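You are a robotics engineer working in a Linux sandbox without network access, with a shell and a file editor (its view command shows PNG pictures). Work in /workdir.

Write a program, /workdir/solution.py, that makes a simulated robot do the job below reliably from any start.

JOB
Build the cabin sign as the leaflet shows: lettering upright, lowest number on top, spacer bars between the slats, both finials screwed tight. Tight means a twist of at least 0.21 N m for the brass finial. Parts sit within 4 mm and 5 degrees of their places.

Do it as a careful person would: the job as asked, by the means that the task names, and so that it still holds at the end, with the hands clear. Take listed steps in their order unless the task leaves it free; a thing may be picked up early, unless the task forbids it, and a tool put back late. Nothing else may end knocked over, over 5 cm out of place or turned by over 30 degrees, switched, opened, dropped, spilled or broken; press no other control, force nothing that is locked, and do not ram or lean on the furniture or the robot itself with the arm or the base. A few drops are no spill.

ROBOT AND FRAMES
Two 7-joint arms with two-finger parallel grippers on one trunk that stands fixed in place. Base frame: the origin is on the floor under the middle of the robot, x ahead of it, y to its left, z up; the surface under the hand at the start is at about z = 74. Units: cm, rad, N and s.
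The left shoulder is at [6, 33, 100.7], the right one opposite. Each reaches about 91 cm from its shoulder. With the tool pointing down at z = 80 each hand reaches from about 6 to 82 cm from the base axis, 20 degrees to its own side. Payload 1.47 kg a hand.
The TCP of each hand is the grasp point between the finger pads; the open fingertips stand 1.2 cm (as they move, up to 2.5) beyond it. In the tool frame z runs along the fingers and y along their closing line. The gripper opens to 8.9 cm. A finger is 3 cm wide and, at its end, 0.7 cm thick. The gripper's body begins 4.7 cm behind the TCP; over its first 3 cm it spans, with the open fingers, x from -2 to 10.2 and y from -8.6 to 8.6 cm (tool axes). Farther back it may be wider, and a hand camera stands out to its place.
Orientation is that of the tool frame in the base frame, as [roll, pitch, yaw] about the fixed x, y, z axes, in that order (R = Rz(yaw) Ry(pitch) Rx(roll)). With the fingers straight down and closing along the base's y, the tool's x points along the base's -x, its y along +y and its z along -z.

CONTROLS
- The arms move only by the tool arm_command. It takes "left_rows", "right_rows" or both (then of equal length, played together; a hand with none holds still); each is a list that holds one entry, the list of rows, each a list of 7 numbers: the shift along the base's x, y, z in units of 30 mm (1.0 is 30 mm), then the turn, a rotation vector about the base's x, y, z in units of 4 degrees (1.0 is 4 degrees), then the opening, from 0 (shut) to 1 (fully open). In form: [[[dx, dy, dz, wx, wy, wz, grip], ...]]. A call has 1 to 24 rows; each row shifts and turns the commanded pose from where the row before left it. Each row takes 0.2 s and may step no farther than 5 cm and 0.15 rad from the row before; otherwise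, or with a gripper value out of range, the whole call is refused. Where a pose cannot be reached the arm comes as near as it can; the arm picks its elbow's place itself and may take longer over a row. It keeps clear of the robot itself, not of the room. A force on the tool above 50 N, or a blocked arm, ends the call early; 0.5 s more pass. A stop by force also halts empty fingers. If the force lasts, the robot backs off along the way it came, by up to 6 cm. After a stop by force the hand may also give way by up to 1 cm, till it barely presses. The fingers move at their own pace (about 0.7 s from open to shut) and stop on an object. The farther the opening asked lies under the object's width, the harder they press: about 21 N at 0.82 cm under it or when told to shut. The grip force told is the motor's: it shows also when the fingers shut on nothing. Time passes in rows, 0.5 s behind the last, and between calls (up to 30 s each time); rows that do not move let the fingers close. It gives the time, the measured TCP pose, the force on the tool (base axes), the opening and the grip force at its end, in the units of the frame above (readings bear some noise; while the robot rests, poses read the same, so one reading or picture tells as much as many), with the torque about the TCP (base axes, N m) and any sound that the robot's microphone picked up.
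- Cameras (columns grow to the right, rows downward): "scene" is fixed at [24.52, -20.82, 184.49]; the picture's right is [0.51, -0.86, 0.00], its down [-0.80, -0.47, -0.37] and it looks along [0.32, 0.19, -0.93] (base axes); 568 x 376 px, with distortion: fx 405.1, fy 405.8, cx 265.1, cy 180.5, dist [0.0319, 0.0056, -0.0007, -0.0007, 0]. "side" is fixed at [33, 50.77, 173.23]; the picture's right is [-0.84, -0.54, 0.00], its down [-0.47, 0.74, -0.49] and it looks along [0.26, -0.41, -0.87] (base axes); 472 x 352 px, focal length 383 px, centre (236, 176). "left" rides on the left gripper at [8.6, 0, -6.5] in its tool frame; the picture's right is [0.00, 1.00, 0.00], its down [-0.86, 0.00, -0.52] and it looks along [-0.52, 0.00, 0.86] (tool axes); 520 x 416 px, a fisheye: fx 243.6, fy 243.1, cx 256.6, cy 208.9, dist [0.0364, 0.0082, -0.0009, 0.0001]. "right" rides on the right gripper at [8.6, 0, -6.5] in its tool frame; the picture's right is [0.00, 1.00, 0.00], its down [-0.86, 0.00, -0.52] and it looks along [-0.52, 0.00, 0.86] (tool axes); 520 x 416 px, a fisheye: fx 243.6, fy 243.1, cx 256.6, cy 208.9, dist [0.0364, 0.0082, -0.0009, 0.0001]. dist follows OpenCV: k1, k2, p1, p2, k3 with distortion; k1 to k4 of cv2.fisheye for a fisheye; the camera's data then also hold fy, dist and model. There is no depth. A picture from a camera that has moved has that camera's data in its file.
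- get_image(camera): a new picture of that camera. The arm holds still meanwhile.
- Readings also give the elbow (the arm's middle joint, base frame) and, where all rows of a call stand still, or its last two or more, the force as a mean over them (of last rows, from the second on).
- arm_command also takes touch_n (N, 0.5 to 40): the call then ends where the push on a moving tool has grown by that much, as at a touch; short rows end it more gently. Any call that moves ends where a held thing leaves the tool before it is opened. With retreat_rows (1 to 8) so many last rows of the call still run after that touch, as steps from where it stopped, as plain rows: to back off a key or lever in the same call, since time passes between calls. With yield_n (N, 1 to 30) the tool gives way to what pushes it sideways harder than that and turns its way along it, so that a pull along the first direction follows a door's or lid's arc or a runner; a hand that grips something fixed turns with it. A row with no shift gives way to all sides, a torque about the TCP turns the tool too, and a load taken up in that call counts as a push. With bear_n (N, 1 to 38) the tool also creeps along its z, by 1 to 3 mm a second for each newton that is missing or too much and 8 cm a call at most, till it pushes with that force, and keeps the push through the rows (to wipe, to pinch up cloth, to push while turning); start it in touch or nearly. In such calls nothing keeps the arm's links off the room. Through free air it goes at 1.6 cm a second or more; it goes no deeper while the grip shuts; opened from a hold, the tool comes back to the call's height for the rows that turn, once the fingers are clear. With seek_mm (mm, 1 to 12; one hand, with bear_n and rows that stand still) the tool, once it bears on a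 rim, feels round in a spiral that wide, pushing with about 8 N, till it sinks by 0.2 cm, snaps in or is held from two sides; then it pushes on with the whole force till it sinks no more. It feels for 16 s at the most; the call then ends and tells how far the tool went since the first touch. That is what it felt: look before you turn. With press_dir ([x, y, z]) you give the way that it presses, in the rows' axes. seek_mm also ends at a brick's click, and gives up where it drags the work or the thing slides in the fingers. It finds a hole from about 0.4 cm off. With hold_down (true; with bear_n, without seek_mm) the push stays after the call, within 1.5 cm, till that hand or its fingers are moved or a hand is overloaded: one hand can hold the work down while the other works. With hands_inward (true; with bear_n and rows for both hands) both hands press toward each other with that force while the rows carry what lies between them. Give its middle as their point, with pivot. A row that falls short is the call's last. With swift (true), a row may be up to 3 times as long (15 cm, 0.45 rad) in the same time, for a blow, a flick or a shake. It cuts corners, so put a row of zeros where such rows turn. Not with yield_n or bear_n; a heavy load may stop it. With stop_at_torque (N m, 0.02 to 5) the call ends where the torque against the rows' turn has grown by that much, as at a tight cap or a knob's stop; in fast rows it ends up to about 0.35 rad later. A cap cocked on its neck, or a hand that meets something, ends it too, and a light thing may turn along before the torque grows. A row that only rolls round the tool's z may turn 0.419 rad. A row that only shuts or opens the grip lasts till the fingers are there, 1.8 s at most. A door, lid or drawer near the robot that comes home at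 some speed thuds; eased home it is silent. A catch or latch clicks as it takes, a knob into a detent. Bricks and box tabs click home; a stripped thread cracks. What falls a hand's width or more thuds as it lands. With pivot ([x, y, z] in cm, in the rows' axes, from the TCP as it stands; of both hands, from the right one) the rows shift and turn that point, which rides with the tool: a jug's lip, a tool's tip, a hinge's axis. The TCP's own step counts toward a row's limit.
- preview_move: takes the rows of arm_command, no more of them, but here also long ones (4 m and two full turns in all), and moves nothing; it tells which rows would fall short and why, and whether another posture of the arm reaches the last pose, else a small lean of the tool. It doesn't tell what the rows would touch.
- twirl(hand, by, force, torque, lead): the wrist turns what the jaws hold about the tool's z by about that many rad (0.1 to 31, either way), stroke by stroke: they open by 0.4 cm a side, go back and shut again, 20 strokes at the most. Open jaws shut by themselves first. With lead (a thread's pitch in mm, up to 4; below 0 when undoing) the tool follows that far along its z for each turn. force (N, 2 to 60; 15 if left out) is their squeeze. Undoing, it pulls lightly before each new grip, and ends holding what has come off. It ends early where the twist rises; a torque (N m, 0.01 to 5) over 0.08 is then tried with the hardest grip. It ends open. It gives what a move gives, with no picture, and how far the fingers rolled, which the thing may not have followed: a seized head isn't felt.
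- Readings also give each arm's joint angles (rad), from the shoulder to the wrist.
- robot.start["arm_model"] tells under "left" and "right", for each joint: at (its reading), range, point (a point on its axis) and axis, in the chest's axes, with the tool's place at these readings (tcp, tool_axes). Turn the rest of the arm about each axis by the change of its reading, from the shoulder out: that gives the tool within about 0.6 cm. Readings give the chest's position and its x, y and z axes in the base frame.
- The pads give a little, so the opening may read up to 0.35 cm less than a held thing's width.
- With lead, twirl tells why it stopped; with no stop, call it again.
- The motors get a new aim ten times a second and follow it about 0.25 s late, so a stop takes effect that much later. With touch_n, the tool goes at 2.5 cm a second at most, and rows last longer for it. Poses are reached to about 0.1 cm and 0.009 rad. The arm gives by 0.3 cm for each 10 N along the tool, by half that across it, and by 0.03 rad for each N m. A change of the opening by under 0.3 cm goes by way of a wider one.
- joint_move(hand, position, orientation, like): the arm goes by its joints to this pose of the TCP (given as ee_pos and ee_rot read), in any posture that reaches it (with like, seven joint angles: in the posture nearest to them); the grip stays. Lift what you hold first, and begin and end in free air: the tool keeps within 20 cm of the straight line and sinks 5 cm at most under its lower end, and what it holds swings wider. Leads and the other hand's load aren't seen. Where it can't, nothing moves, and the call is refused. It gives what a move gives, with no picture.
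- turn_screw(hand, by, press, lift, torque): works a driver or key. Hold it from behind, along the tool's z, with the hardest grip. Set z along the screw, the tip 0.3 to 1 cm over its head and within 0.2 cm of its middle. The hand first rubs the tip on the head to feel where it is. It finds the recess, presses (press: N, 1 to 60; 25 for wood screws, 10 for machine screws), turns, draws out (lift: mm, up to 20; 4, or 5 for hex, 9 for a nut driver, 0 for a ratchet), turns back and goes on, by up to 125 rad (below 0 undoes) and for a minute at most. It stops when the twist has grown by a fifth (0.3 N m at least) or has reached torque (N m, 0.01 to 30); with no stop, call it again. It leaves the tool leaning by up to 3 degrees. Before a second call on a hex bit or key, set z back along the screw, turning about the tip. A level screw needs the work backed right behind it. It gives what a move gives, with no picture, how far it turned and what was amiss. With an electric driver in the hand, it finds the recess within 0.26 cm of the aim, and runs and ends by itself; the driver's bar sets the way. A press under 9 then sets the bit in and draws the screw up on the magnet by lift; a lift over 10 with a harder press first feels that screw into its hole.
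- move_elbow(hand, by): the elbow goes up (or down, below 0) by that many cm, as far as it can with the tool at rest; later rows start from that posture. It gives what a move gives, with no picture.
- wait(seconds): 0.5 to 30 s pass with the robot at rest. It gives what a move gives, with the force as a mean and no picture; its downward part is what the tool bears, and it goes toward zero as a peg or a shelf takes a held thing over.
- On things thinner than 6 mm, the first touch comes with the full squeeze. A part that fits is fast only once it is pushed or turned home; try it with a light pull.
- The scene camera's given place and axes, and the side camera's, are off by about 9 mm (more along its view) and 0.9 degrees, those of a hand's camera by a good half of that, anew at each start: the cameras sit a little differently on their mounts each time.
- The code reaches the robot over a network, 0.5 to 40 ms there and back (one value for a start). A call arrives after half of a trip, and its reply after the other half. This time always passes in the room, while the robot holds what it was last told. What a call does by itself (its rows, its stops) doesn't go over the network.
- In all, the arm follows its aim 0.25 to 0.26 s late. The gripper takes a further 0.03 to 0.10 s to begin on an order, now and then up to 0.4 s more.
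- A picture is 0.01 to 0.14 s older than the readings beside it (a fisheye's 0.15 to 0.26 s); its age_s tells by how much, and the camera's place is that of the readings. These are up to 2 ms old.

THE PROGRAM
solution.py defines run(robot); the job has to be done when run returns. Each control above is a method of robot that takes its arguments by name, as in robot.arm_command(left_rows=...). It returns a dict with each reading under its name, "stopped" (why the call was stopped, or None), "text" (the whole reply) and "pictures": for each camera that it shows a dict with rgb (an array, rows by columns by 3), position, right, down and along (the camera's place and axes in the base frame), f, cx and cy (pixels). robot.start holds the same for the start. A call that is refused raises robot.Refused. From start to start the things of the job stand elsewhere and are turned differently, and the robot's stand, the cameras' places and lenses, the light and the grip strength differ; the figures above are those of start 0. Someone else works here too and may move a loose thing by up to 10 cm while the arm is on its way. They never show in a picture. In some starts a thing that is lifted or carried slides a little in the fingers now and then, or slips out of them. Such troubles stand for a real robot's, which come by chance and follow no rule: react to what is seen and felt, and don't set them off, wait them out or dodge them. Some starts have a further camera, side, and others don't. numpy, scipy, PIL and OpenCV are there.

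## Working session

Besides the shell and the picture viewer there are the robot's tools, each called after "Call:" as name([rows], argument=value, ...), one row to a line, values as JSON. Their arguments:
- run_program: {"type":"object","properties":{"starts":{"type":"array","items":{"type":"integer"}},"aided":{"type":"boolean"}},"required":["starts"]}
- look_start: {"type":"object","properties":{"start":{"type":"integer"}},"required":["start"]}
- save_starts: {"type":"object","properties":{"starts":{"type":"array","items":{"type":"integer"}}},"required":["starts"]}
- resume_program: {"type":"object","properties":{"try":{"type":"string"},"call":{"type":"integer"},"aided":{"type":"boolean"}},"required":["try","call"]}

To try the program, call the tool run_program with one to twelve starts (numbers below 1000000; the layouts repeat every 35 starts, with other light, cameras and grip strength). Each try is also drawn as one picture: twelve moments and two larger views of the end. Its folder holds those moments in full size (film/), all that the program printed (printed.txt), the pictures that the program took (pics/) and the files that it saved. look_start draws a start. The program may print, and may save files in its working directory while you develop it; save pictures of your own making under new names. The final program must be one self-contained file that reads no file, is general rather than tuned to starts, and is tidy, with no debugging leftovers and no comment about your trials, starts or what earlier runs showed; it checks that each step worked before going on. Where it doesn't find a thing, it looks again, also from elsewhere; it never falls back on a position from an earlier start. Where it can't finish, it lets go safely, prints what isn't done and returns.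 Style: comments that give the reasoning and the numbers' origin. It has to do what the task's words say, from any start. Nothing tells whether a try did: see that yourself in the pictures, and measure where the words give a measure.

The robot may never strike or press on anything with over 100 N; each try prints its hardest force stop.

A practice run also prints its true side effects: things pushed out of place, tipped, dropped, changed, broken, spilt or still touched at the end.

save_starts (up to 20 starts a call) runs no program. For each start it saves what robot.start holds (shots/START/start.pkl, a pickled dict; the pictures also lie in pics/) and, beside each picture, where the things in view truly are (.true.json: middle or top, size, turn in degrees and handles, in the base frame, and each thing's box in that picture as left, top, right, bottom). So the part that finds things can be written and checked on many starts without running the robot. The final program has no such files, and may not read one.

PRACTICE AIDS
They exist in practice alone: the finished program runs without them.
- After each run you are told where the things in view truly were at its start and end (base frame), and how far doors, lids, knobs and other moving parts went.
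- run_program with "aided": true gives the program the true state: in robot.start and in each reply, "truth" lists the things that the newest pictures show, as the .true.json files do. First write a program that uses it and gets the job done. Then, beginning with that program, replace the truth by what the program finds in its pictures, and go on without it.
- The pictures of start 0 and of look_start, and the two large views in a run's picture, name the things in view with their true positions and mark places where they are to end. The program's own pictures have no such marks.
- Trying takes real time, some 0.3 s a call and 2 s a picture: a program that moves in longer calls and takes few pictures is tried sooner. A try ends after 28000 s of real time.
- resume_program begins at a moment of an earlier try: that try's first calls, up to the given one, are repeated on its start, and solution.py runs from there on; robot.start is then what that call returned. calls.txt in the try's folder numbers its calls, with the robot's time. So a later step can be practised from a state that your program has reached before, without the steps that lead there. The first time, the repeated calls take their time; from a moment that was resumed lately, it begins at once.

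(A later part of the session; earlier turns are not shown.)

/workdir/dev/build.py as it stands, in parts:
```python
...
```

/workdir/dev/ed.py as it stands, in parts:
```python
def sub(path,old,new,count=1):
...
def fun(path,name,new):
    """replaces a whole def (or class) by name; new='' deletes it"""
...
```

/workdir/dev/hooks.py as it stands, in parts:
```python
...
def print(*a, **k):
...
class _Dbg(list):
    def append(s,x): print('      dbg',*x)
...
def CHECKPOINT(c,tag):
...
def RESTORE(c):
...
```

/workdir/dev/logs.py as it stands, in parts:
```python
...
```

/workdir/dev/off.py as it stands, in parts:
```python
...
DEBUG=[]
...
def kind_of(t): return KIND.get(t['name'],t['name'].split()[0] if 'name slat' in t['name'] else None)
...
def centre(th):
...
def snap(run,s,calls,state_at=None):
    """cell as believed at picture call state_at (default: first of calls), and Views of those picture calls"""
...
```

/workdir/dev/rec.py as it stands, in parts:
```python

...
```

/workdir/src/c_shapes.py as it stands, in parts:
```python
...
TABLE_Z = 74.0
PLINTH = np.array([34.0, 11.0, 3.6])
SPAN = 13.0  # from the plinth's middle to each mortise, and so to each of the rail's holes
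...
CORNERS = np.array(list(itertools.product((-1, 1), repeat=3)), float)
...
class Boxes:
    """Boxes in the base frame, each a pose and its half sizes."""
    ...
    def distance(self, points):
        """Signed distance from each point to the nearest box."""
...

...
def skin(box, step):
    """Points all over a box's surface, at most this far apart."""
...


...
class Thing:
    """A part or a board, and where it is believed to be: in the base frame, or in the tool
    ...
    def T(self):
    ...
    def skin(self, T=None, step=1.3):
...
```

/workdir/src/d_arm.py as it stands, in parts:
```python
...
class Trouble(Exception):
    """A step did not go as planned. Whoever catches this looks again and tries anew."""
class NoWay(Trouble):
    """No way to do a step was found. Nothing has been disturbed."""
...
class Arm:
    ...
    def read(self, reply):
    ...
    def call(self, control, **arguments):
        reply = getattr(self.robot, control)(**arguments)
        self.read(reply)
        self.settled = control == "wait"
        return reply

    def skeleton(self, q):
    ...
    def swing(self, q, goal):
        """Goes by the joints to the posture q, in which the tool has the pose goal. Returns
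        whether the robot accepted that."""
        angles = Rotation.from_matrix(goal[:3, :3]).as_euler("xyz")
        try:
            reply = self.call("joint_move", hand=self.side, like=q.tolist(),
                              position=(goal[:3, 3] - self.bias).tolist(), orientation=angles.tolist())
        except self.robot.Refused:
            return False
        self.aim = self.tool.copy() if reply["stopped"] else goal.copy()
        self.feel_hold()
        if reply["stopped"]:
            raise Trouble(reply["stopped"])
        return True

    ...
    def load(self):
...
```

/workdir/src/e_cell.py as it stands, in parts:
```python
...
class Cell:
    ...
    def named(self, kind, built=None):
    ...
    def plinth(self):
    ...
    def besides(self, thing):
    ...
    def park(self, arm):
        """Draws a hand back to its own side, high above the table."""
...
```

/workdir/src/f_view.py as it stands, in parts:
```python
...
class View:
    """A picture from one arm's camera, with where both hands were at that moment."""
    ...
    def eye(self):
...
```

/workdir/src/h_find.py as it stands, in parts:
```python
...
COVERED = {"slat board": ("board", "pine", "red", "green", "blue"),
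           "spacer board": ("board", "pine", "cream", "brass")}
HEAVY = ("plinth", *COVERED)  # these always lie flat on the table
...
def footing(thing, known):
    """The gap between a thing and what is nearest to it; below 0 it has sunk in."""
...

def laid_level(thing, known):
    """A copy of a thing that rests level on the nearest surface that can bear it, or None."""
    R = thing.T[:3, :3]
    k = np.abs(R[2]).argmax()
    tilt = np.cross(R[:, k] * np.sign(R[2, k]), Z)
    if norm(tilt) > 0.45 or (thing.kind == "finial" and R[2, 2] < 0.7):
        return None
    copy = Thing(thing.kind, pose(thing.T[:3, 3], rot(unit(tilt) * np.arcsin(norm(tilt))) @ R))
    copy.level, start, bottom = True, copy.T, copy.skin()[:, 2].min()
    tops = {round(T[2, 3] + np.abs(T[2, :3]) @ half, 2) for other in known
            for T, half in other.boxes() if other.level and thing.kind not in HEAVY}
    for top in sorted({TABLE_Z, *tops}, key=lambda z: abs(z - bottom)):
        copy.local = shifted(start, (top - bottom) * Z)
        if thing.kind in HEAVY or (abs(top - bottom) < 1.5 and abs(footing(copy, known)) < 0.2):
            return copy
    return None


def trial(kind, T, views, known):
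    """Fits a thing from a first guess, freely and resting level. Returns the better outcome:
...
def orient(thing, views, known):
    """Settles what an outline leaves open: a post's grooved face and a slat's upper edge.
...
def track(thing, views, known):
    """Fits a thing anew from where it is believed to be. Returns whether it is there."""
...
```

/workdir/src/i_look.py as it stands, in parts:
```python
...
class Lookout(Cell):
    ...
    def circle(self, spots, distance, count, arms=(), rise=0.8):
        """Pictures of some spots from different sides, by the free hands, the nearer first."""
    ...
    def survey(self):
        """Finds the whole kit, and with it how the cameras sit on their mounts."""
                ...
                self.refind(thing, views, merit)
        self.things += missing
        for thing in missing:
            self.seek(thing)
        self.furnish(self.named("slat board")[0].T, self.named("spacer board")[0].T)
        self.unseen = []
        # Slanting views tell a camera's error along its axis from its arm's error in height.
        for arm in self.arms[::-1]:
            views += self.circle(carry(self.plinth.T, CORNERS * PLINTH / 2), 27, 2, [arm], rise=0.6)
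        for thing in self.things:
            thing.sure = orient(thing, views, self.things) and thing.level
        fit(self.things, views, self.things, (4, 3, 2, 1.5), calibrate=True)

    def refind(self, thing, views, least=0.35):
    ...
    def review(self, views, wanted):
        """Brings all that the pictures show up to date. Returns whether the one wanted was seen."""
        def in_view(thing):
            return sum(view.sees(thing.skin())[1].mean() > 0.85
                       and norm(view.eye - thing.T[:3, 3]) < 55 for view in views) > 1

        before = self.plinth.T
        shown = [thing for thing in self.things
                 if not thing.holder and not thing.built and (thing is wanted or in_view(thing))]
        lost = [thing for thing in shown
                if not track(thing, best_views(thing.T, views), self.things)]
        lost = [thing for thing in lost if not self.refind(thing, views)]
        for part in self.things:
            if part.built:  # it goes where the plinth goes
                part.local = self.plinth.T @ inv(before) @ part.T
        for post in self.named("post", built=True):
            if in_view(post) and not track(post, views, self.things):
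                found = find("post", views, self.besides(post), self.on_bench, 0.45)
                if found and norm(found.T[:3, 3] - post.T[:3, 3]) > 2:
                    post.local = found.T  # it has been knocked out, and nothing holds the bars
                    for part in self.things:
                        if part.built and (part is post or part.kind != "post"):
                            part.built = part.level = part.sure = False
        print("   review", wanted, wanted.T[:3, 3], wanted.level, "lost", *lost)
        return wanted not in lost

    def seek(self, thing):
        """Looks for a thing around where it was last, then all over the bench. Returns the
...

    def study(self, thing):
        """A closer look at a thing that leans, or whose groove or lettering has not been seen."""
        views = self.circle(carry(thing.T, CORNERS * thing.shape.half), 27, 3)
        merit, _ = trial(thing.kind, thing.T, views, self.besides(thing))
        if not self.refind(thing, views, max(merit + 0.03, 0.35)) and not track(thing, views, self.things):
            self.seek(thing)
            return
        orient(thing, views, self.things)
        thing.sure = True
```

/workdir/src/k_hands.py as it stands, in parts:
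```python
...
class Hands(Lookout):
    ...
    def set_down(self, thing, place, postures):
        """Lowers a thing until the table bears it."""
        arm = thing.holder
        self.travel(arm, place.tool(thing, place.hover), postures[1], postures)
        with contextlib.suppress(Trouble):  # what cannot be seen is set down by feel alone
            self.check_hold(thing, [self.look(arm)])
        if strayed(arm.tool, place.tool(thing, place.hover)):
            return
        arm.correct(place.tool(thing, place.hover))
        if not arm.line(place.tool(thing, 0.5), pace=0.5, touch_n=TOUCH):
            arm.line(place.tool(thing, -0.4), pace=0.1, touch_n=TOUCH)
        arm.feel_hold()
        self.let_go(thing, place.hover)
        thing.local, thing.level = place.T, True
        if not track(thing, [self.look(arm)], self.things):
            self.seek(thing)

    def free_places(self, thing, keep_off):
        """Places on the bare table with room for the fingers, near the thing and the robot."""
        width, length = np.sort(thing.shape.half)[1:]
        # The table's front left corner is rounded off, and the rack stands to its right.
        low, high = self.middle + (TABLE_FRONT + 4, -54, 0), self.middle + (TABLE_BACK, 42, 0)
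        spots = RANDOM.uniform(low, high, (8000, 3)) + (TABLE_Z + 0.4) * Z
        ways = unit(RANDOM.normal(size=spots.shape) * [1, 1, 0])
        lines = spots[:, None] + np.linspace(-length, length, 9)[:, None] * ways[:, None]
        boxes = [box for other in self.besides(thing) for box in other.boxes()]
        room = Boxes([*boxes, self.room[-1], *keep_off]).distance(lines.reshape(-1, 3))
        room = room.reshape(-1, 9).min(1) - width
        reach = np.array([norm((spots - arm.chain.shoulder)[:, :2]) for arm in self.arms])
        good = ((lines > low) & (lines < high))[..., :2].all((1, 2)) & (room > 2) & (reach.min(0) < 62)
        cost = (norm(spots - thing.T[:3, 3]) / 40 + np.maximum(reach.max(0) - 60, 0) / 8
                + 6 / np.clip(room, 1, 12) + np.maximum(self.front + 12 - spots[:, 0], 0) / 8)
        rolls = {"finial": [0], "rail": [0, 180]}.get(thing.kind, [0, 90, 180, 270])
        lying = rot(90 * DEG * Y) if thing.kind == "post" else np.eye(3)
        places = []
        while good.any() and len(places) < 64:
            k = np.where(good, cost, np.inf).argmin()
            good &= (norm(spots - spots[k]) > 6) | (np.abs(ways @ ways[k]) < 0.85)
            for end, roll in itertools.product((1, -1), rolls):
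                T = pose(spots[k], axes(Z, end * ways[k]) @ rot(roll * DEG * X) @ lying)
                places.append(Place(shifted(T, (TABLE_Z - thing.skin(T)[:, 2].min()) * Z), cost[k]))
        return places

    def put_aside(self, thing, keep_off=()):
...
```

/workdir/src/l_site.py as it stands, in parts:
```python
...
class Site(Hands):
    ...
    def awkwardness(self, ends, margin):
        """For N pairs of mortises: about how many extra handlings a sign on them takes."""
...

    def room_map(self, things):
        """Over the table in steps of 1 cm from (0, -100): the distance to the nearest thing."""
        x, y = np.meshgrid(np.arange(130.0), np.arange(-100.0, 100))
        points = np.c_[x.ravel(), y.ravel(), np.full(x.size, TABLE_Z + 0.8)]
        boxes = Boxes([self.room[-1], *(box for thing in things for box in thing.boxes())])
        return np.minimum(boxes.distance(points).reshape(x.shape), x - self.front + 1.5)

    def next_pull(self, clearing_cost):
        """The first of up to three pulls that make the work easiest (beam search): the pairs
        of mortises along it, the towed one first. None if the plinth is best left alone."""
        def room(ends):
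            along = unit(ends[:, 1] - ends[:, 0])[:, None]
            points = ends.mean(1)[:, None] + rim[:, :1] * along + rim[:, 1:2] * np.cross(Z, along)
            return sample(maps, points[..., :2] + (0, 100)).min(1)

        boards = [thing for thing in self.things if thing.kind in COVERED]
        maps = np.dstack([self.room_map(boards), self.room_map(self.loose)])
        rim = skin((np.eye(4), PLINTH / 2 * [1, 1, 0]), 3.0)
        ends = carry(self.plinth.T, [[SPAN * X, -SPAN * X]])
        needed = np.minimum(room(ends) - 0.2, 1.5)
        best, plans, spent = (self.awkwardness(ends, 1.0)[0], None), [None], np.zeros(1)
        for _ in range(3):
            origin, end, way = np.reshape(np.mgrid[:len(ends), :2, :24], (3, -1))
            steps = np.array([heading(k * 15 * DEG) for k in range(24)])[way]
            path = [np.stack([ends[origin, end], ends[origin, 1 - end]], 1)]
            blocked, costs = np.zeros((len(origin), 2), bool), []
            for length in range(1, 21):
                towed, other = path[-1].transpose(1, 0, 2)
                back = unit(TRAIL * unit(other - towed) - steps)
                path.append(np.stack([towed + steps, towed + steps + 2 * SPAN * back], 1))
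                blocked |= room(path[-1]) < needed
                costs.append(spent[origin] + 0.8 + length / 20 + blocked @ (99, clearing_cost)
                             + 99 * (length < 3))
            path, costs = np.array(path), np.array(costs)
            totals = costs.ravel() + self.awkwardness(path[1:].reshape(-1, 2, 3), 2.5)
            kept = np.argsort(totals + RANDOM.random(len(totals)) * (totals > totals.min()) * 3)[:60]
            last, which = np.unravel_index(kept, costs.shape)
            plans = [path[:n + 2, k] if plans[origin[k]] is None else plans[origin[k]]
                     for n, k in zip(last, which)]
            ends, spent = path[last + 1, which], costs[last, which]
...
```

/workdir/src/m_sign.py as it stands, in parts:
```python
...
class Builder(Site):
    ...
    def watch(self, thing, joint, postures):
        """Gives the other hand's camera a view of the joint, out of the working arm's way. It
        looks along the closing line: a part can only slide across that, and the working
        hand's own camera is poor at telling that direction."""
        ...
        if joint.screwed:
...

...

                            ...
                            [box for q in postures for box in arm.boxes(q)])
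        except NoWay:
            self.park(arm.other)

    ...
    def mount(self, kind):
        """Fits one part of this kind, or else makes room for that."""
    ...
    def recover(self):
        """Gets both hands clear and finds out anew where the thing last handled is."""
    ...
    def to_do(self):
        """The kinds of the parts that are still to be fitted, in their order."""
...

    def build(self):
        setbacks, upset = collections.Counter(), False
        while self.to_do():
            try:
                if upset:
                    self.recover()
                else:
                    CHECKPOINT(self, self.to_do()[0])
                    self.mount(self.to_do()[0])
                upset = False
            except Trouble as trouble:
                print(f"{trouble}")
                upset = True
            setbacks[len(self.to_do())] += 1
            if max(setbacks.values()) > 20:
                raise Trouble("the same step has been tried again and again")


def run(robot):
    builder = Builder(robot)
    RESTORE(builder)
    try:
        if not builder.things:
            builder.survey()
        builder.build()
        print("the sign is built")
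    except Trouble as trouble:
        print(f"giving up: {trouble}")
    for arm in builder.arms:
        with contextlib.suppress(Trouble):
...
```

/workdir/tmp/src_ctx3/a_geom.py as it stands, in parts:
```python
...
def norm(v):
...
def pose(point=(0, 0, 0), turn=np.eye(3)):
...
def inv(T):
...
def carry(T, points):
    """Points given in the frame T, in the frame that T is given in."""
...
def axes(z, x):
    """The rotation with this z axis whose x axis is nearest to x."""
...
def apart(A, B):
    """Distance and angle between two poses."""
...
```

View /workdir/tmp/a.png

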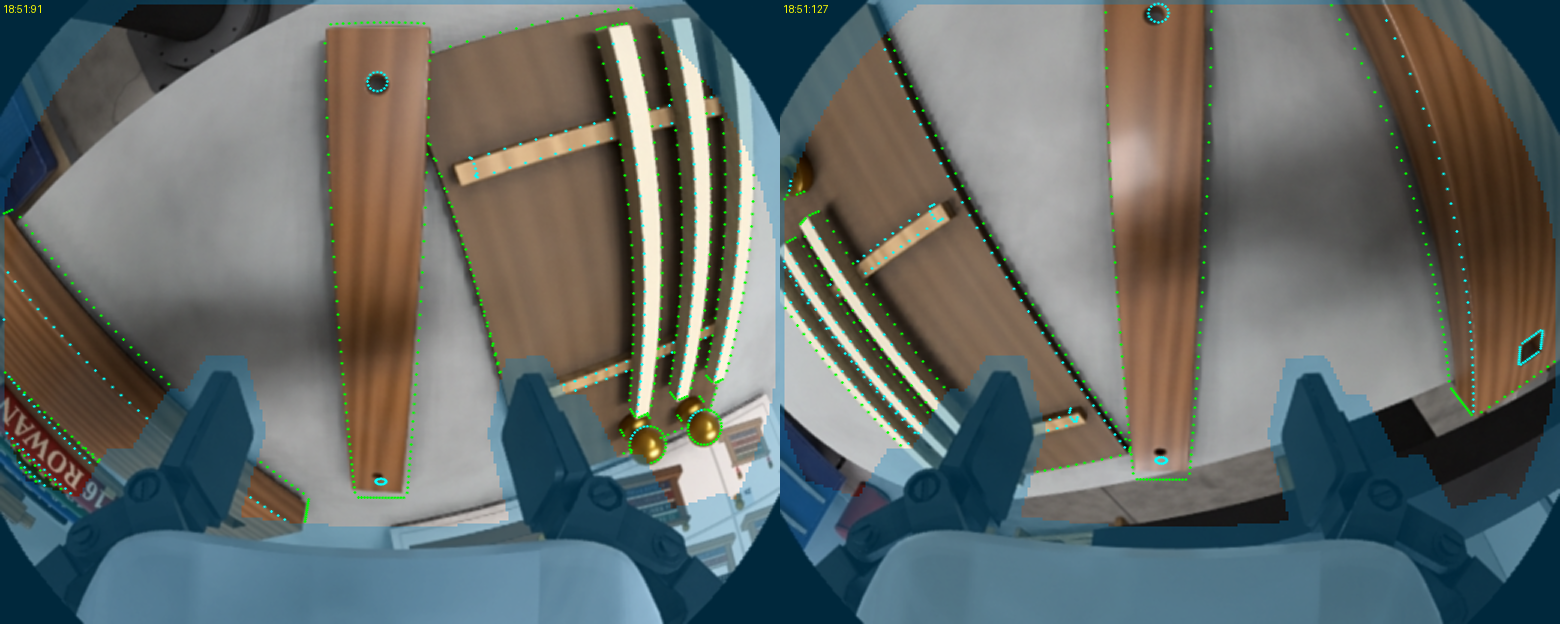

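```bash
cd /workdir && export OMP_NUM_THREADS=1; ls dev; ls runs | sed 's/_.*//' | uniq -c | tr '\n' ' '; echo; python - <<'E'
exec(open('/workdir/dev/off.py').read())
for at in (46,50,84,90,100,127):
    c,v=snap(18,51,[at]); r=c.named('rail')[0]; print(at,r.T[:3,3],r.T[2,:3],r.level,r.sure)
E
```

```text
ba.py
base.py
build.py
calls.py
colours.py
det.py
dims.py
ed.py
fake.py
fit0.py
gmm.py
hooks.py
label.py
logs.py
mont.py
o.sh
off.py
rec.py
relabel.py
rerun.py
see.py
show.py
truth.py
xarm.py
zoom.py
      1 003       1 004       1 005       1 006      12 007       3 008       1 009       2 010       2 011       1 012       1 013       1 014       1 015       1 016       6 017       4 018       2 908 
46 [51.81 22.83 75.4 ] [0. 0. 1.] True False
50 [51.86 22.87 75.4 ] [0. 0. 1.] True True
84 [51.79 22.83 75.4 ] [0. 0. 1.] True True
90 [51.81 22.94 75.39] [0. 0. 1.] True True
100 [51.81 22.94 75.39] [0. 0. 1.] True True
127 [51.15 21.35 75.39] [0. 0. 1.] True True
```

```bash
cd /workdir && export OMP_NUM_THREADS=1; cat dev/rerun.py; cat dev/truth.py | head -30; ls runs | grep -E "^00[789]|^01[01]" | tr '\n' ' '; du -sh runs; df -h /workdir | tail -1; python - <<'E'
exec(open('/workdir/dev/off.py').read())
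c,v=snap(18,51,[90]); print(c.right.tool)
from truth import things as TT
for t in TT(16):
    if 'rail' in t['name']: print(t)
E
```

```text
# re-executes a try's own solution.py against its log (adds 'look' notes if missing); usage RUN START
import sys,os,pickle; sys.path.insert(0,'/workdir/dev')
from logs import *
run,s=sys.argv[1:3]; L=load(run,s)
class R:
    class Refused(Exception): pass
    start=L[0][2]; it=iter([l for l in L[1:] if l[0]!='note'])
    def __getattr__(s,name):
        def f(**kw):
            n,k,d,t=next(s.it); assert n==name,(n,name)
            if 'refused' in d: raise s.Refused(d['refused'])
            return d
        return f
src=open(folder(run,s)+'/solution.py').read(); h=open('/workdir/dev/hooks.py').read()
if '_look2' not in src: src+=h[h.index('_look=Lookout'):]
d=f'/workdir/runs/9{int(run):02d}_start{s}'; os.makedirs(d,exist_ok=True); os.chdir(d)
g={}; exec(compile(src,'solution.py','exec'),g); g['run'](R())
import json,glob
def things(s):
    out={}
    for f in glob.glob(f'/workdir/shots/{s}/pics/*.true.json'):
        for t in json.load(open(f))['things']:
            out[(t['name'],tuple(t['centre']) if 'centre' in t else None)]=t
    return sorted(out.values(),key=lambda t:t['name'])
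if __name__=='__main__':
    import sys
    for s in sys.argv[1:]:
        print('--',s)
        for t in things(s):
            print('  ',*[v for k,v in t.items() if k!='box'])
007_start0 007_start1 007_start13 007_start16 007_start19 007_start2 007_start25 007_start26 007_start30 007_start34 007_start7 007_start9 008_start1 008_start31 008_start34 009_start34 010_start1 010_start34 011_start1 011_start34 1.8G	runs
/dev/vda        252G  3.4G   78G   5% /
[[-0.93  0.37  0.   49.09]
 [ 0.37  0.93  0.   24.05]
 [-0.    0.   -1.   84.61]
 [ 0.    0.    0.    1.  ]]
{'name': 'top rail', 'centre': [51.9, 22.8, 75.1], 'size': [31.0, 4.2, 1.2], 'yaw': -22.0, 'tilt': 3, 'foot_top_z': [74.0, 76.1], 'box': [204, 121, 285, 266]}
```

```bash
cd /workdir && export OMP_NUM_THREADS=1; cat tmp/plan.py | head -30; cat > tmp/t.py <<'E'
exec(open('/workdir/dev/off.py').read())
c,v=snap(18,51,[90]); r=c.named('rail')[0]
print(c.plinth.T[:3,3], c.awkwardness(carry(c.plinth.T,[[SPAN*X,-SPAN*X]]),1.0), c.front)
for k in range(5):
    DEBUG.clear(); path=c.next_pull(2.0 if k<3 else 99); print([d[1] for d in DEBUG])
    if path is None: print('none'); continue
    sense=np.sign((path[0,0]-path[0,1])@c.plinth.T[:3,0])
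    poses=np.array([pose(e.mean(0),axes(Z,sense*(e[0]-e[1]))) for e in path]); swept=[(T,PLINTH/2) for T in poses]
    P=c.free_places(r,[(T,h+2) for T,h in swept])
    print(path[0,0],path[-1,0],Boxes(swept[1:]).distance(r.skin()).min(),len(P),[p.T[:2,3] for p in P[::4]])
E
python tmp/t.py
```

```text
import sys; sys.path.insert(0,'/workdir/dev')
from truth import things
import numpy as np, cv2
S=4.2
def P(x,y): return (int((62-y)*S),int((98-x)*S))
ims=[]
for s in map(int,sys.argv[1:]):
    T=things(s); im=np.full((int(82*S),int(124*S),3),255,np.uint8)
    for y in (33,-33): cv2.circle(im,P(6,y),int(66*S),(200,200,200),1)
    m=np.mean([t['centre'] for t in T if 'board' in t['name']],0)
    cv2.line(im,P(m[0]-21,62),P(m[0]-21,-62),(0,0,0),1)
    cv2.rectangle(im,P(m[0]+31,m[1]+14),P(m[0]+60,m[1]-46),(255,200,0),1)
    for t in sorted(T,key=lambda t:t['centre'][2]-9*('board' in t['name'])):
        sz=sorted(t['size'])[::-1]; yaw=t['yaw']; n=t['name']
        a,b=t['size'][:2]
        if 'post' in n and t['tilt']>45: a,b=22.6,3.4
        c,sn=np.cos(np.radians(yaw)),np.sin(np.radians(yaw))
        pts=[P(t['centre'][0]+i*a/2*c-j*b/2*sn,t['centre'][1]+i*a/2*sn+j*b/2*c) for i,j in((1,1),(1,-1),(-1,-1),(-1,1))]
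        col=(0,0,255) if 'plinth' in n else (0,150,0) if 'post' in n else (255,0,0) if 'rail' in n else (90,90,90)
        cv2.polylines(im,[np.array(pts)],True,col,1,cv2.LINE_AA)
        if 'plinth' in n:
            e=[np.array(t['centre'][:2])+k*13*np.array([c,sn]) for k in(1,-1)]
            for p in e: cv2.circle(im,P(*p),4,col,1)
    cv2.putText(im,str(s),(4,18),0,.6,(0,0,0),2); im[-1]=0; im[:,-1]=0; ims.append(im)
while len(ims)%3: ims.append(ims[0]*0)
cv2.imwrite('/workdir/tmp/a.png',np.vstack([np.hstack(ims[i:i+3]) for i in range(0,len(ims),3)]))
[51.66  0.72 75.8 ] [12.52] 35.76605502079342
[np.float64(1.2), np.float64(1.95), np.float64(2.9)]
[64.4   3.31 75.8 ] [64.4  11.31 75.8 ] -1.570276300713454 0 []
[np.float64(1.2), np.float64(1.9), np.float64(2.85)]
[64.4   3.31 75.8 ] [64.4  11.31 75.8 ] -1.570276300713454 0 []
[np.float64(1.2), np.float64(1.9), np.float64(2.85)]
[64.4   3.31 75.8 ] [64.4  11.31 75.8 ] -1.570276300713454 4 [array([ 62.51, -36.92])]
[np.float64(1.2), np.float64(1.9), np.float64(2.85)]
[64.4   3.31 75.8 ] [64.4  11.31 75.8 ] -1.570276300713454 0 []
[np.float64(1.2), np.float64(1.9), np.float64(2.85)]
[64.4   3.31 75.8 ] [64.4  11.31 75.8 ] -1.570276300713454 0 []
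```

```bash
cd /workdir && export OMP_NUM_THREADS=1; cat > tmp/e.py <<'E'
import sys; sys.path.insert(0,'/workdir/dev')
from ed import *
fun('l_site','room_map','''    def room_maps(self):
        """Over the table in steps of 1 cm from (0, -100): the distances to its front edge, to
        what has to stay where it is, and to the loose parts."""
        x, y = np.meshgrid(np.arange(130.0), np.arange(-100.0, 100))
        points = np.c_[x.ravel(), y.ravel(), np.full(x.size, TABLE_Z)]
        fixed = [self.room[-1], *(box for kind in COVERED for box in self.named(kind)[0].boxes())]
        loose = [box for part in self.loose for box in part.boxes()]
        return np.dstack([x - self.front + 1.5] + [
            np.min([Boxes(boxes).distance(points + z * Z) for z in (0.5, 2, 3.5)], 0).reshape(x.shape)
            for boxes in (fixed, loose)])
''')
sub('l_site','''        boards = [thing for thing in self.things if thing.kind in COVERED]
        maps = np.dstack([self.room_map(boards), self.room_map(self.loose)])
        rim = skin((np.eye(4), PLINTH / 2 * [1, 1, 0]), 3.0)
''','''        maps, rim = self.room_maps(), skin((np.eye(4), PLINTH / 2 * [1, 1, 0]), 2.0)
''')
sub('l_site','needed = np.minimum(room(ends) - 0.2, 1.5)','needed = np.clip(room(ends) - 0.2, (-99, 0.1, 0.1), 1.5)')
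sub('l_site','blocked, costs = np.zeros((len(origin), 2), bool), []','blocked, costs = np.zeros((len(origin), 3), bool), []')
sub('l_site','blocked @ (99, clearing_cost)','blocked @ (99, 99, clearing_cost)')
sub('k_hands','(room > 2) & (reach.min(0) < 62)','(room > 2) & (reach.min(0) < 76)')
sub('k_hands','''        cost = (norm(spots - thing.T[:3, 3]) / 40 + np.maximum(reach.max(0) - 60, 0) / 8
''','''        cost = (norm(spots - thing.T[:3, 3]) / 40 + np.maximum(reach - 60, 0).sum(0) / 8
''')
sub('h_find','''def laid_level(thing, known):''','''def balanced(thing, known):
    """Whether a level thing is borne on all sides of its middle."""
    points = thing.skin(step=0.6)
    gaps = Boxes([box for other in known for box in other.boxes()]).distance(points)
    borne = (np.minimum(gaps, points[:, 2] - TABLE_Z) < 0.2) & (points[:, 2] < points[:, 2].min() + 0.1)
    feet = carry(inv(thing.T), points[borne])[:, np.abs(thing.T[2, :3]) < 0.5]
    return (feet > -0.3).any(0).all() and (feet < 0.3).any(0).all()


def laid_level(thing, known):''')
sub('h_find','''        if thing.kind in HEAVY or (abs(top - bottom) < 1.5 and abs(footing(copy, known)) < 0.2):
''','''        if thing.kind in HEAVY or (abs(top - bottom) < 1.5 and footing(copy, known) > -0.2
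                                   and balanced(copy, known)):
''')
fun('i_look','study','''    def study(self, thing):
        """A closer look at a thing that leans, has moved, or has not shown its groove or text."""
        views = self.circle(carry(thing.T, CORNERS * thing.shape.half), 27, 3)
        merit, fitted = trial(thing.kind, thing.T, views, self.besides(thing))
        if merit > 0.35:
            thing.local, thing.level = fitted.T, fitted.level
        if self.refind(thing, views, max(merit + 0.03, 0.35)) or track(thing, views, self.things):
            orient(thing, views, self.things)
            thing.sure = True
        else:
            self.seek(thing)
''')
sub('i_look','''        before = self.plinth.T
        shown''','''        before = {thing: thing.T for thing in self.things}
        shown''')
sub('i_look','''                part.local = self.plinth.T @ inv(before) @ part.T
''','''                part.local = self.plinth.T @ inv(before[self.plinth]) @ part.T
            elif apart(before[part], part.T)[0] > 0.5:
                part.sure = False
''')
E
python tmp/e.py; python tmp/t.py; cat dev/det.py
```

```text
[51.66  0.72 75.8 ] [12.52] 35.76605502079342
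[np.float64(3.2), np.float64(3.7), np.float64(4.65)]
[64.4   3.31 75.8 ] [64.4  11.31 75.8 ] -1.570276300713454 20 [array([ 78.97, -20.36]), array([ 79.58, -14.09]), array([ 79.26, -30.03]), array([ 80.35, -34.23]), array([ 80.42, -40.25])]
[np.float64(3.2), np.float64(3.8), np.float64(4.75)]
[64.4   3.31 75.8 ] [64.4  11.31 75.8 ] -1.570276300713454 20 [array([ 78.81, -17.26]), array([ 81.43, -24.73]), array([ 80.14, -31.26]), array([ 80.65, -35.71]), array([ 80.28, -41.89])]
[np.float64(3.2), np.float64(3.7), np.float64(4.65)]
[64.4   3.31 75.8 ] [64.4  11.31 75.8 ] -1.570276300713454 28 [array([ 78.96, -11.95]), array([ 62.51, -36.92]), array([ 80.62, -22.06]), array([ 81.33, -28.98]), array([ 77.41, -38.16]), array([ 81.79, -29.87]), array([ 81.63, -39.36])]
[np.float64(13.31), np.float64(3.7), np.float64(4.5)]
[64.4   3.31 75.8 ] [66.47 -4.41 75.8 ] 7.153591733646817 24 [array([ 81.01, -23.85]), array([ 79.  , -17.68]), array([ 77.14, -28.84]), array([ 79.08, -32.61]), array([ 75.35, -37.28]), array([ 81.77, -37.09])]
[np.float64(13.31), np.float64(3.6), np.float64(4.55)]
[38.92 -1.88 75.8 ] [42.03  9.71 75.8 ] 6.267349203938117 20 [array([ 78.92, -17.38]), array([ 79. , -25.8]), array([ 78.47, -11.38]), array([ 81.47, -32.94]), array([ 81.31, -36.63])]
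exec(open('/workdir/dev/off.py').read())
def detect(cell,views):
    known=[]
    area=lambda p:(p[:,0]>20)&(p[:,0]<82)&(abs(p[:,1])<62)
    for k in('slat board','spacer board'):
        known.append(find(k,views,known,area))
    cell.furnish(known[0].T,known[1].T); m=cell.middle
    fur=Boxes(cell.room[-1:])
    area=lambda p:(p[:,0]>m[0]-27)&(p[:,0]<m[0]+48)&(abs(p[:,1]-m[1])<64)&(fur.distance(p)>-.5)
    known.append(find('plinth',views,known,area))
    fit(known,views,known,(10,7,4,3,2),calibrate=True)
    for k in ['red','green','blue','finial','finial','spacer','spacer','spacer','rail','post','post','black']:
        t=find(k,views,known,area)
        if t: known.append(t)
    fit(known,views,known,(3,2),calibrate=True)
    for t in list(known):
        sp=support(t,best_views(t.T,views),known)
        if sp<.6:
            rest=[o for o in known if o is not t]; n=find(t.kind,views,rest,area)
            if n and trial(n.kind,n.T,best_views(n.T,views),rest)[0]>trial(t.kind,t.T,best_views(t.T,views),rest)[0]: t.local=n.T; t.level=n.level
    fit(known,views,known,(3,2,1.5),calibrate=True)
    return known
def check(known,truth,views):
    out=[]
    for t in truth:
        k=kind_of(t); c=[th for th in known if th.kind==k]
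        if not c: out.append(f'{k}:MISSING'); continue
        th=min(c,key=lambda th:norm(centre(th)-t['centre'])); e=norm(centre(th)-t['centre']); sp=support(th,views,known)
        if e>.3 or sp<.45: out.append(f'{k}:{e:.2f}/{sp:.2f}')
    return out
if __name__=='__main__':
    run=int(sys.argv[1])
    for s in sys.argv[2:]:
        cell,views,truth=replay(run,s); t0=time.time(); DEBUG.clear()
        try: known=detect(cell,views)
        except Exception as e: print(s,'EXC',repr(e),DEBUG[-1]); continue
        print(s,round(time.time()-t0),*check(known,truth,views),flush=True)
        for t in known:
            if t.kind=='post': print('    ',t.T[2,:3],*groove_signs(t,views,known),t.level)
        pickle.dump(([(t.kind,t.T) for t in known],[a.camera.fix for a in cell.arms],list(DEBUG)),open(f'/workdir/tmp/det{run}_{s}.pkl','wb'))
        if len(sys.argv)==3:
            for d in DEBUG: print(*d)
            mont([overlay(v,known,1) for v in views],'/workdir/tmp/a.png',4,1)
```

```bash
cd /workdir && export OMP_NUM_THREADS=1; cat > dev/surv.py <<'E'
# survey regression on logged pictures: surv.py run:start ...
exec(open('/workdir/dev/off.py').read()); from truth import things as TT
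def logged(run,s):
    L=load(run,s)
    class R: start=L[0][2]
    cell=Builder(R); views=[]
    for name,kw,d,t in L:
        if name=='note' and kw['tag']=='ck': break
        if name=='note' or 'refused' in d: continue
        if name=='get_image':
            if kw['camera'] in('left','right'): views.append(View(getattr(cell,kw['camera']),d['pictures'][kw['camera']]))
        else:
            for a in cell.arms: a.read(d)
    return cell,views
def compare(things,s,tol=.22):
    out=[]
    for t in TT(int(s)%35):
        k=kind_of(t); c=[th for th in things if th.kind==k]
        if not k: continue
        th=min(c,key=lambda th:norm(centre(th)-t['centre'])); e=centre(th)-t['centre']
        if norm(e)>tol*(2 if 'board' in k else 1): out.append(f'{k}{e}{"L" if th.level else ""}{"S" if th.sure else ""}')
        elif not th.level: out.append(f'({k} leans; tilt {t["tilt"]})')
    return out
if __name__=='__main__':
  for a in sys.argv[1:]:
    run,s=a.split(':'); cell,views=logged(run,s); t0=time.time()
    n=len(views)-(4 if int(run)>10 else 0)
    tours=iter([views[:4],views[4:n]]); circ=iter([views[n:n+2],views[n+2:]])
    cell.tour=lambda *a:next(tours); cell.circle=lambda *a,**k:next(circ); cell.seek=lambda t:print('  SEEK',t)
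    for arm in cell.arms: arm.glide=lambda *a:None
    cell.survey(); print(a,round(time.time()-t0),*compare(cell.things,s),flush=True)
E
(python dev/surv.py 18:51 7:0 7:1 7:13 7:19 7:2 7:25 > tmp/s1.txt 2>&1 &) ; python dev/surv.py 7:26 7:30 7:34 7:7 7:9 17:42 17:38 18:43; sleep 5; cat tmp/s1.txt
```

```text
7:26 22 (black leans; tilt 5)
7:30 23 post[ 0.29 -0.07 -0.4 ]L
7:34 21 (black leans; tilt 96)
7:7 18 (post leans; tilt 90)
7:9 27
17:42 15 (black leans; tilt 0) finial[-0.    0.23  0.  ]LS post[ 0.19 -0.21 -0.4 ]L
17:38 21 rail[-0.04  0.1   0.19]LS
18:43 31
18:51 44 post[0.   0.11 0.3 ] (rail leans; tilt 3)
7:0 18 rail[-0.    0.09 -0.5 ]LS
7:1 16
7:13 23 finial[0.02 0.24 0.  ]LS (post leans; tilt 90) (post leans; tilt 90) (spacer leans; tilt 0)
7:19 16 black[ 0.05 -0.07 -0.24]
7:2 32 finial[-0.09  0.22  0.  ]LS (spacer leans; tilt 0)
7:25 32 rail[0.05 0.23 0.03]
```

```bash
cd /workdir && export OMP_NUM_THREADS=1; cat > tmp/e.py <<'E'
import sys; sys.path.insert(0,'/workdir/dev')
from ed import *
sub('h_find','points[:, 2] - TABLE_Z) < 0.2) & (points','points[:, 2] - TABLE_Z) < 0.1) & (points')
sub('d_arm','''        reply = getattr(self.robot, control)(**arguments)
''','''        try:
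            reply = getattr(self.robot, control)(**arguments)
        except self.robot.Refused as refusal:
            raise NoWay(f"{control} was refused: {refusal}") from refusal
''')
sub('d_arm','''        except self.robot.Refused:
            return False''','''        except NoWay:
            return False''')
sub('i_look','''            views += self.circle(carry(self.plinth.T, CORNERS * PLINTH / 2), 27, 2, [arm], rise=0.6)
''','''            with contextlib.suppress(Trouble):
                views += self.circle(carry(self.plinth.T, CORNERS * PLINTH / 2), 27, 2, [arm], rise=0.6)
''')
fun('m_sign','build','''    def build(self):
        setbacks, upset = collections.Counter(), False
        while self.to_do():
            setbacks[len(self.to_do())] += 5 if self.unseen else 1
            if max(setbacks.values()) > 24:
                raise Trouble("the same step has been tried again and again")
            try:
                if self.unseen:
                    self.survey()
                elif upset:
                    self.recover()
                else:
                    CHECKPOINT(self, self.to_do()[0])
                    self.mount(self.to_do()[0])
                upset = False
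            except Trouble as trouble:
                print(f"{trouble}")
                upset = True

    def clear_away(self):
        """Leaves both hands empty and clear of the work."""
        for arm in self.arms:
            with contextlib.suppress(Trouble):
                if arm.held:
                    self.put_aside(arm.held)
        for arm in self.arms * 2:  # one arm may have to make way for the other
            with contextlib.suppress(Trouble):
                self.park(arm)
''')
fun('m_sign','run','''def run(robot):
    builder = Builder(robot)
    RESTORE(builder)
    try:
        builder.build()
        print("the sign is built")
    except Trouble as trouble:
        missing = ", ".join(str(Thing(kind, None)) for kind in builder.to_do())
        print(f"giving up, since {trouble}; not fitted: {missing}")
    builder.clear_away()
''')
E
python tmp/e.py; python dev/build.py
```

```text
(no output)
```

Call:
run_program(starts=[35,51,71,42])

```text
start 35: the program ran to its end; ended at 2707 s after 1688 calls; force stops 1, the hardest at 56 N; side effects: none; picture: runs/019_start35/film.png
truly, at the start (base frame, cm): sign plinth middle [66.9, 3.7, 75.8], turned -80.0 degrees; grooved post middle [78.9, -17.3, 85.3], turned 101.0 degrees; grooved post middle [74.5, -41.5, 75.7], turned -62.0 degrees; blue name slat middle [57.0, -29.4, 76.6], turned -180.0 degrees; spacer bar middle [58.5, 40.6, 76.2], turned -179.0 degrees; red name slat middle [57.0, -20.2, 76.6], turned -180.0 degrees; spacer bar middle [58.6, 37.0, 76.2], turned -179.0 degrees; black name slat middle [57.0, -34.0, 76.6], turned -180.0 degrees; spacer bar middle [58.6, 33.4, 76.2], turned -179.0 degrees; green name slat middle [57.0, -24.8, 76.6],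 turned -180.0 degrees; top rail middle [53.1, 14.3, 75.1], turned 85.0 degrees; brass finial middle [75.0, 39.9, 76.9], turned 91.0 degrees; brass finial middle [75.1, 33.7, 76.9], turned 91.0 degrees; slat board middle [60.5, -27.1, 75.5], turned -90.0 degrees; spacer board middle [62.1, 33.5, 74.8], turned -89.0 degrees
truly, at the end (base frame, cm): sign plinth middle [61.4, 5.8, 75.8], turned -103.0 degrees; grooved post middle [58.7, -10.0, 88.9], turned 81.0 degrees; grooved post middle [64.3, 15.5, 88.9], turned -105.0 degrees; blue name slat middle [61.4, 2.6, 80.5], turned -102.0 degrees; spacer bar middle [61.5, 3.0, 92.5], turned 78.0 degrees; red name slat middle [61.4, 2.9, 85.3], turned -102.0 degrees; spacer bar middle [61.5, 3.0, 87.7], turned 78.0 degrees; black name slat middle [61.5, 2.9, 90.1], turned -102.0 degrees; spacer bar middle [61.4, 2.7, 82.9], turned 78.0 degrees; green name slat middle [61.5, 2.9, 94.9], turned 78.0 degrees; top rail middle [61.6, 2.9, 98.6], turned 78.0 degrees; brass finial middle [48.9, 8.0, 76.1], turned 174.0 degrees; brass finial middle [64.3, 15.5, 101.3], turned 154.0 degrees; green plaque middle [32.1, -70.0, 95.7], turned -180.0 degrees; lacquer spray can middle [-2.0, -67.0, 103.8], turned -180.0 degrees
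truly, parts that move: lacquer spray button slides from 0 (shut) to 3 (open) mm: -0 at the start, -0 to -0 on the way, -0 at the end
[47] drawing the plinth 9 cm nearer
[270] laying the slat 18 on a free spot
[391] laying the slat 18 on a free spot
[490] the slat 18 has shifted in the fingers
[602] laying the slat 18 on a free spot
[713] laying the slat 18 on a free spot
[816] laying the slat 18 on a free spot
[869] the slat 18 did not go in; trying again
[870] the slat 18 has shifted in the fingers
[1300] the finial holds a twist of 0.33 N m
[1303] laying the finial on a free spot
[1352] the finial did not go in; trying again
[1362] the finial did not go in; trying again
[1364] the right hand fell short of a pose
[1391] the stud is not where it was
[1418] the stud is not where it was
[1439] the stud is not where it was
[1460] the stud is not where it was
[1481] the stud is not where it was
[1502] the stud is not where it was
[1523] the stud is not where it was
[1544] the stud is not where it was
[1565] the stud is not where it was
[1578] laying the finial on a free spot
[1609] the stud is not where it was
[1622] giving up, since the same step has been tried again and again; not fitted: finial
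[1622] laying the finial on a free spot
[1636] end; cpu 464 s, wall 2559 s

start 51: the program ran to its end; ended at 1454 s after 812 calls; force stops 0; side effects: none; picture: runs/019_start51/film.png
truly, at the start (base frame, cm): sign plinth middle [64.6, 5.6, 75.8], turned 179.0 degrees; grooved post middle [52.7, -40.5, 75.7], turned -126.0 degrees; grooved post middle [53.1, -43.2, 79.1], turned -126.0 degrees; blue name slat middle [52.3, -25.0, 76.6], turned -180.0 degrees; spacer bar middle [52.3, 45.5, 76.2], turned -180.0 degrees; red name slat middle [52.3, -15.8, 76.6], turned -180.0 degrees; spacer bar middle [52.3, 41.9, 76.2], turned -180.0 degrees; black name slat middle [52.3, -29.6, 76.6], turned -180.0 degrees; spacer bar middle [52.3, 38.3, 76.2], turned -180.0 degrees; green name slat middle [52.3, -20.4, 76.6], turned -180.0 degrees; top rail middle [51.9, 22.8, 75.1], turned -22.0 degrees; brass finial middle [68.8, 44.5, 76.9], turned 90.0 degrees; brass finial middle [67.5, 38.7, 76.9], turned 101.0 degrees; spacer board middle [55.8, 38.3, 74.8], turned -90.0 degrees; slat board middle [55.8, -22.7, 75.5], turned -90.0 degrees; cabin sign leaflet middle [84.0, 35.9, 87.3], turned -89.0 degrees
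truly, at the end (base frame, cm): sign plinth middle [52.0, 5.3, 75.8], turned 136.0 degrees; grooved post middle [61.4, -3.7, 86.7], turned 137.0 degrees; grooved post middle [42.6, 14.3, 86.7], turned -44.0 degrees; blue name slat middle [52.0, 5.3, 79.4], turned 136.0 degrees; spacer bar middle [52.0, 5.2, 91.4], turned 136.0 degrees; red name slat middle [52.0, 5.3, 84.2], turned 136.0 degrees; spacer bar middle [51.9, 5.4, 86.6], turned 137.0 degrees; black name slat middle [52.0, 5.2, 89.0], turned 136.0 degrees; spacer bar middle [52.0, 5.4, 81.8], turned 136.0 degrees; green name slat middle [51.9, 5.3, 93.8], turned 137.0 degrees; top rail middle [51.9, 5.3, 96.4], turned -44.0 degrees; brass finial middle [67.8, 1.4, 75.4], turned -158.0 degrees; brass finial middle [69.5, 39.8, 76.2], turned 130.0 degrees; green plaque middle [27.1, -65.0, 95.7], turned -180.0 degrees; lacquer spray can middle [-7.0, -62.0, 103.8], turned -180.0 degrees
truly, parts that move: lacquer spray button slides from 0 (shut) to 3 (open) mm: -0 at the start, -0 to -0 on the way, -0 at the end
[47] drawing the plinth 9 cm nearer
[72] drawing the plinth 14 cm nearer
[241] the spacer did not go in; trying again
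[492] the finial has slipped out of the fingers
[525] the finial has slipped out of the fingers
[554] laying the finial on a free spot
[554] no hand can get at the finial
[581] laying the finial on a free spot
[581] no hand can get at the finial
[608] laying the finial on a free spot
[608] no hand can get at the finial
[635] laying the finial on a free spot
[635] no hand can get at the finial
[662] laying the finial on a free spot
[662] no hand can get at the finial
[689] laying the finial on a free spot
[689] no hand can get at the finial
[716] laying the finial on a free spot
[716] no hand can get at the finial
[743] laying the finial on a free spot
[743] no hand can get at the finial
[770] laying the finial on a free spot
[770] no hand can get at the finial
[797] laying the finial on a free spot
[797] no hand can get at the finial
[810] giving up, since the same step has been tried again and again; not fitted: finial, finial
[811] end; cpu 430 s, wall 1458 s

start 71: the program ran to its end; ended at 1120 s after 551 calls; force stops 0; side effects: none; picture: runs/019_start71/film.png
truly, at the start (base frame, cm): sign plinth middle [48.1, 5.2, 75.8], turned -25.0 degrees; grooved post middle [68.2, -12.9, 75.7], turned -70.0 degrees; grooved post middle [72.9, -36.8, 75.8], turned 26.0 degrees; blue name slat middle [47.3, -35.0, 76.6], turned -180.0 degrees; spacer bar middle [46.4, 35.0, 76.2], turned -179.0 degrees; red name slat middle [47.3, -25.8, 76.6], turned -180.0 degrees; spacer bar middle [46.4, 32.4, 76.2], turned -179.0 degrees; black name slat middle [57.9, -44.3, 75.8], turned -172.0 degrees; spacer bar middle [46.4, 28.8, 76.2], turned -179.0 degrees; green name slat middle [47.3, -30.4, 76.6], turned -180.0 degrees; top rail middle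 [50.0, 23.1, 76.2], turned -179.0 degrees; brass finial middle [62.8, 35.3, 76.9], turned 91.0 degrees; brass finial middle [62.9, 29.1, 76.9], turned 91.0 degrees; spacer board middle [49.9, 28.9, 74.8], turned -89.0 degrees; slat board middle [50.8, -32.7, 75.5], turned -90.0 degrees; cabin sign leaflet middle [79.8, 29.0, 87.3], turned -92.0 degrees
truly, at the end (base frame, cm): sign plinth middle [48.1, 5.2, 75.8], turned -25.0 degrees; grooved post middle [59.8, -0.3, 86.7], turned 152.0 degrees; grooved post middle [36.3, 10.7, 86.7], turned -28.0 degrees; blue name slat middle [48.0, 5.2, 79.4], turned 155.0 degrees; spacer bar middle [48.1, 5.1, 91.4], turned 155.0 degrees; red name slat middle [48.1, 5.2, 84.2], turned 155.0 degrees; spacer bar middle [48.1, 5.2, 86.6], turned 155.0 degrees; black name slat middle [48.0, 5.2, 89.0], turned 155.0 degrees; spacer bar middle [48.1, 5.2, 81.8], turned 155.0 degrees; green name slat middle [48.1, 5.2, 93.8], turned 155.0 degrees; top rail middle [48.1, 5.2, 96.4], turned 155.0 degrees; brass finial middle [36.4, 10.7, 99.1], turned 114.0 degrees; brass finial middle [59.8, -0.3, 99.1], turned 105.0 degrees; green plaque middle [22.0, -75.0, 95.7], turned 180.0 degrees
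[460] the finial holds a twist of 0.37 N m
[516] the finial holds a twist of 0.31 N m
[519] the finial is not seen to sit in its place
[546] the finial holds a twist of 0.31 N m
[550] the sign is built
[551] end; cpu 158 s, wall 1096 s

start 42: the program ran to its end; ended at 2905 s after 1631 calls; force stops 1, the hardest at 50 N; side effects: cabin post on the floor; cabin post on the floor; cabin finial on the floor; cabin spacer on the floor; cabin rail on the floor; picture: runs/019_start42/film.png
truly, at the start (base frame, cm): sign plinth middle [60.2, 1.1, 75.8], turned -83.0 degrees; grooved post middle [82.6, -9.6, 75.7], turned -1.0 degrees; grooved post middle [70.8, -41.8, 76.1], turned -67.0 degrees; blue name slat middle [57.3, -30.0, 76.6], turned -180.0 degrees; spacer bar middle [57.9, 40.2, 76.2], turned -178.0 degrees; red name slat middle [57.3, -20.8, 76.6], turned -180.0 degrees; spacer bar middle [58.0, 36.6, 76.2], turned -178.0 degrees; black name slat middle [57.3, -34.6, 76.6], turned -180.0 degrees; spacer bar middle [58.1, 33.0, 76.2], turned -178.0 degrees; green name slat middle [57.3, -25.4, 76.6], turned -180.0 degrees; top rail middle [76.4, 2.1, 74.6], turned 86.0 degrees; brass finial middle [74.4, 39.7, 76.9], turned 92.0 degrees; brass finial middle [75.1, 34.8, 76.9], turned -50.0 degrees; spacer board middle [61.6, 33.1, 74.8], turned -88.0 degrees
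truly, at the end (base frame, cm): sign plinth middle [59.1, 9.4, 75.8], turned -78.0 degrees; grooved post middle [57.2, -34.7, 1.9], turned 130.0 degrees; grooved post middle [56.8, 28.6, 1.7], turned 41.0 degrees; blue name slat middle [72.6, -12.3, 74.6], turned -176.0 degrees; spacer bar middle [30.2, -0.9, 0.6], turned -120.0 degrees; red name slat middle [46.0, -18.7, 76.0], turned -17.0 degrees; spacer bar middle [43.8, -20.6, 75.4], turned 163.0 degrees; black name slat middle [41.3, -22.6, 75.0], turned 162.0 degrees; spacer bar middle [42.1, -13.8, 75.0], turned 172.0 degrees; green name slat middle [41.5, -2.4, 74.6], turned -13.0 degrees; top rail middle [56.1, -18.5, 2.1], turned -50.0 degrees; brass finial middle [49.2, -8.1, 75.4], turned -137.0 degrees; brass finial middle [66.7, -26.7, 2.0], turned -51.0 degrees; green plaque middle [32.1, -70.0, 95.7], turned -180.0 degrees
truly, parts that move: lacquer spray button slides from 0 (shut) to 3 (open) mm: -0 at the start, -0 to -0 on the way, -0 at the end
[79] laying the post on a free spot
[161] laying the post on a free spot
[225] the post did not go in; trying again
[521] the rail did not go in; trying again
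[578] the finial holds a twist of 0.35 N m
[581] laying the finial on a free spot
[634] the finial did not go in; trying again
[638] the finial has shifted in the fingers
[653] laying the finial on a free spot
[694] the stud is not where it was
[707] laying the finial on a free spot
[735] the stud is not where it was
[748] laying the finial on a free spot
[776] the stud is not where it was
[789] laying the finial on a free spot
[817] the stud is not where it was
[830] laying the finial on a free spot
[846] the finial is not where it was
[859] laying the slat 16 on a free spot
[874] the slat 16 is not where it was
[886] laying the slat 12 on a free spot
[904] the right hand did not get hold of the slat 12
[917] laying the slat 18 on a free spot
[948] laying the finial on a free spot
[959] no hand can take the finial to its place
[973] laying the rail on a free spot
[1024] the rail is nowhere to be seen
[1067] the rail is nowhere to be seen
[1110] the rail is nowhere to be seen
[1153] the rail is nowhere to be seen
[1196] the rail is nowhere to be seen
[1239] the rail is nowhere to be seen
[1282] the rail is nowhere to be seen
[1325] the rail is nowhere to be seen
[1369] the rail is nowhere to be seen
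[1412] the rail is nowhere to be seen
[1456] the rail is nowhere to be seen
[1500] the rail is nowhere to be seen
[1543] the rail is nowhere to be seen
[1586] the rail is nowhere to be seen
[1629] the rail is nowhere to be seen
[1629] giving up, since the same step has been tried again and again; not fitted: post, slat 18, spacer, slat 16, spacer, slat 14, spacer, slat 12, rail, fin
[1631] end; cpu 649 s, wall 2589 s
```

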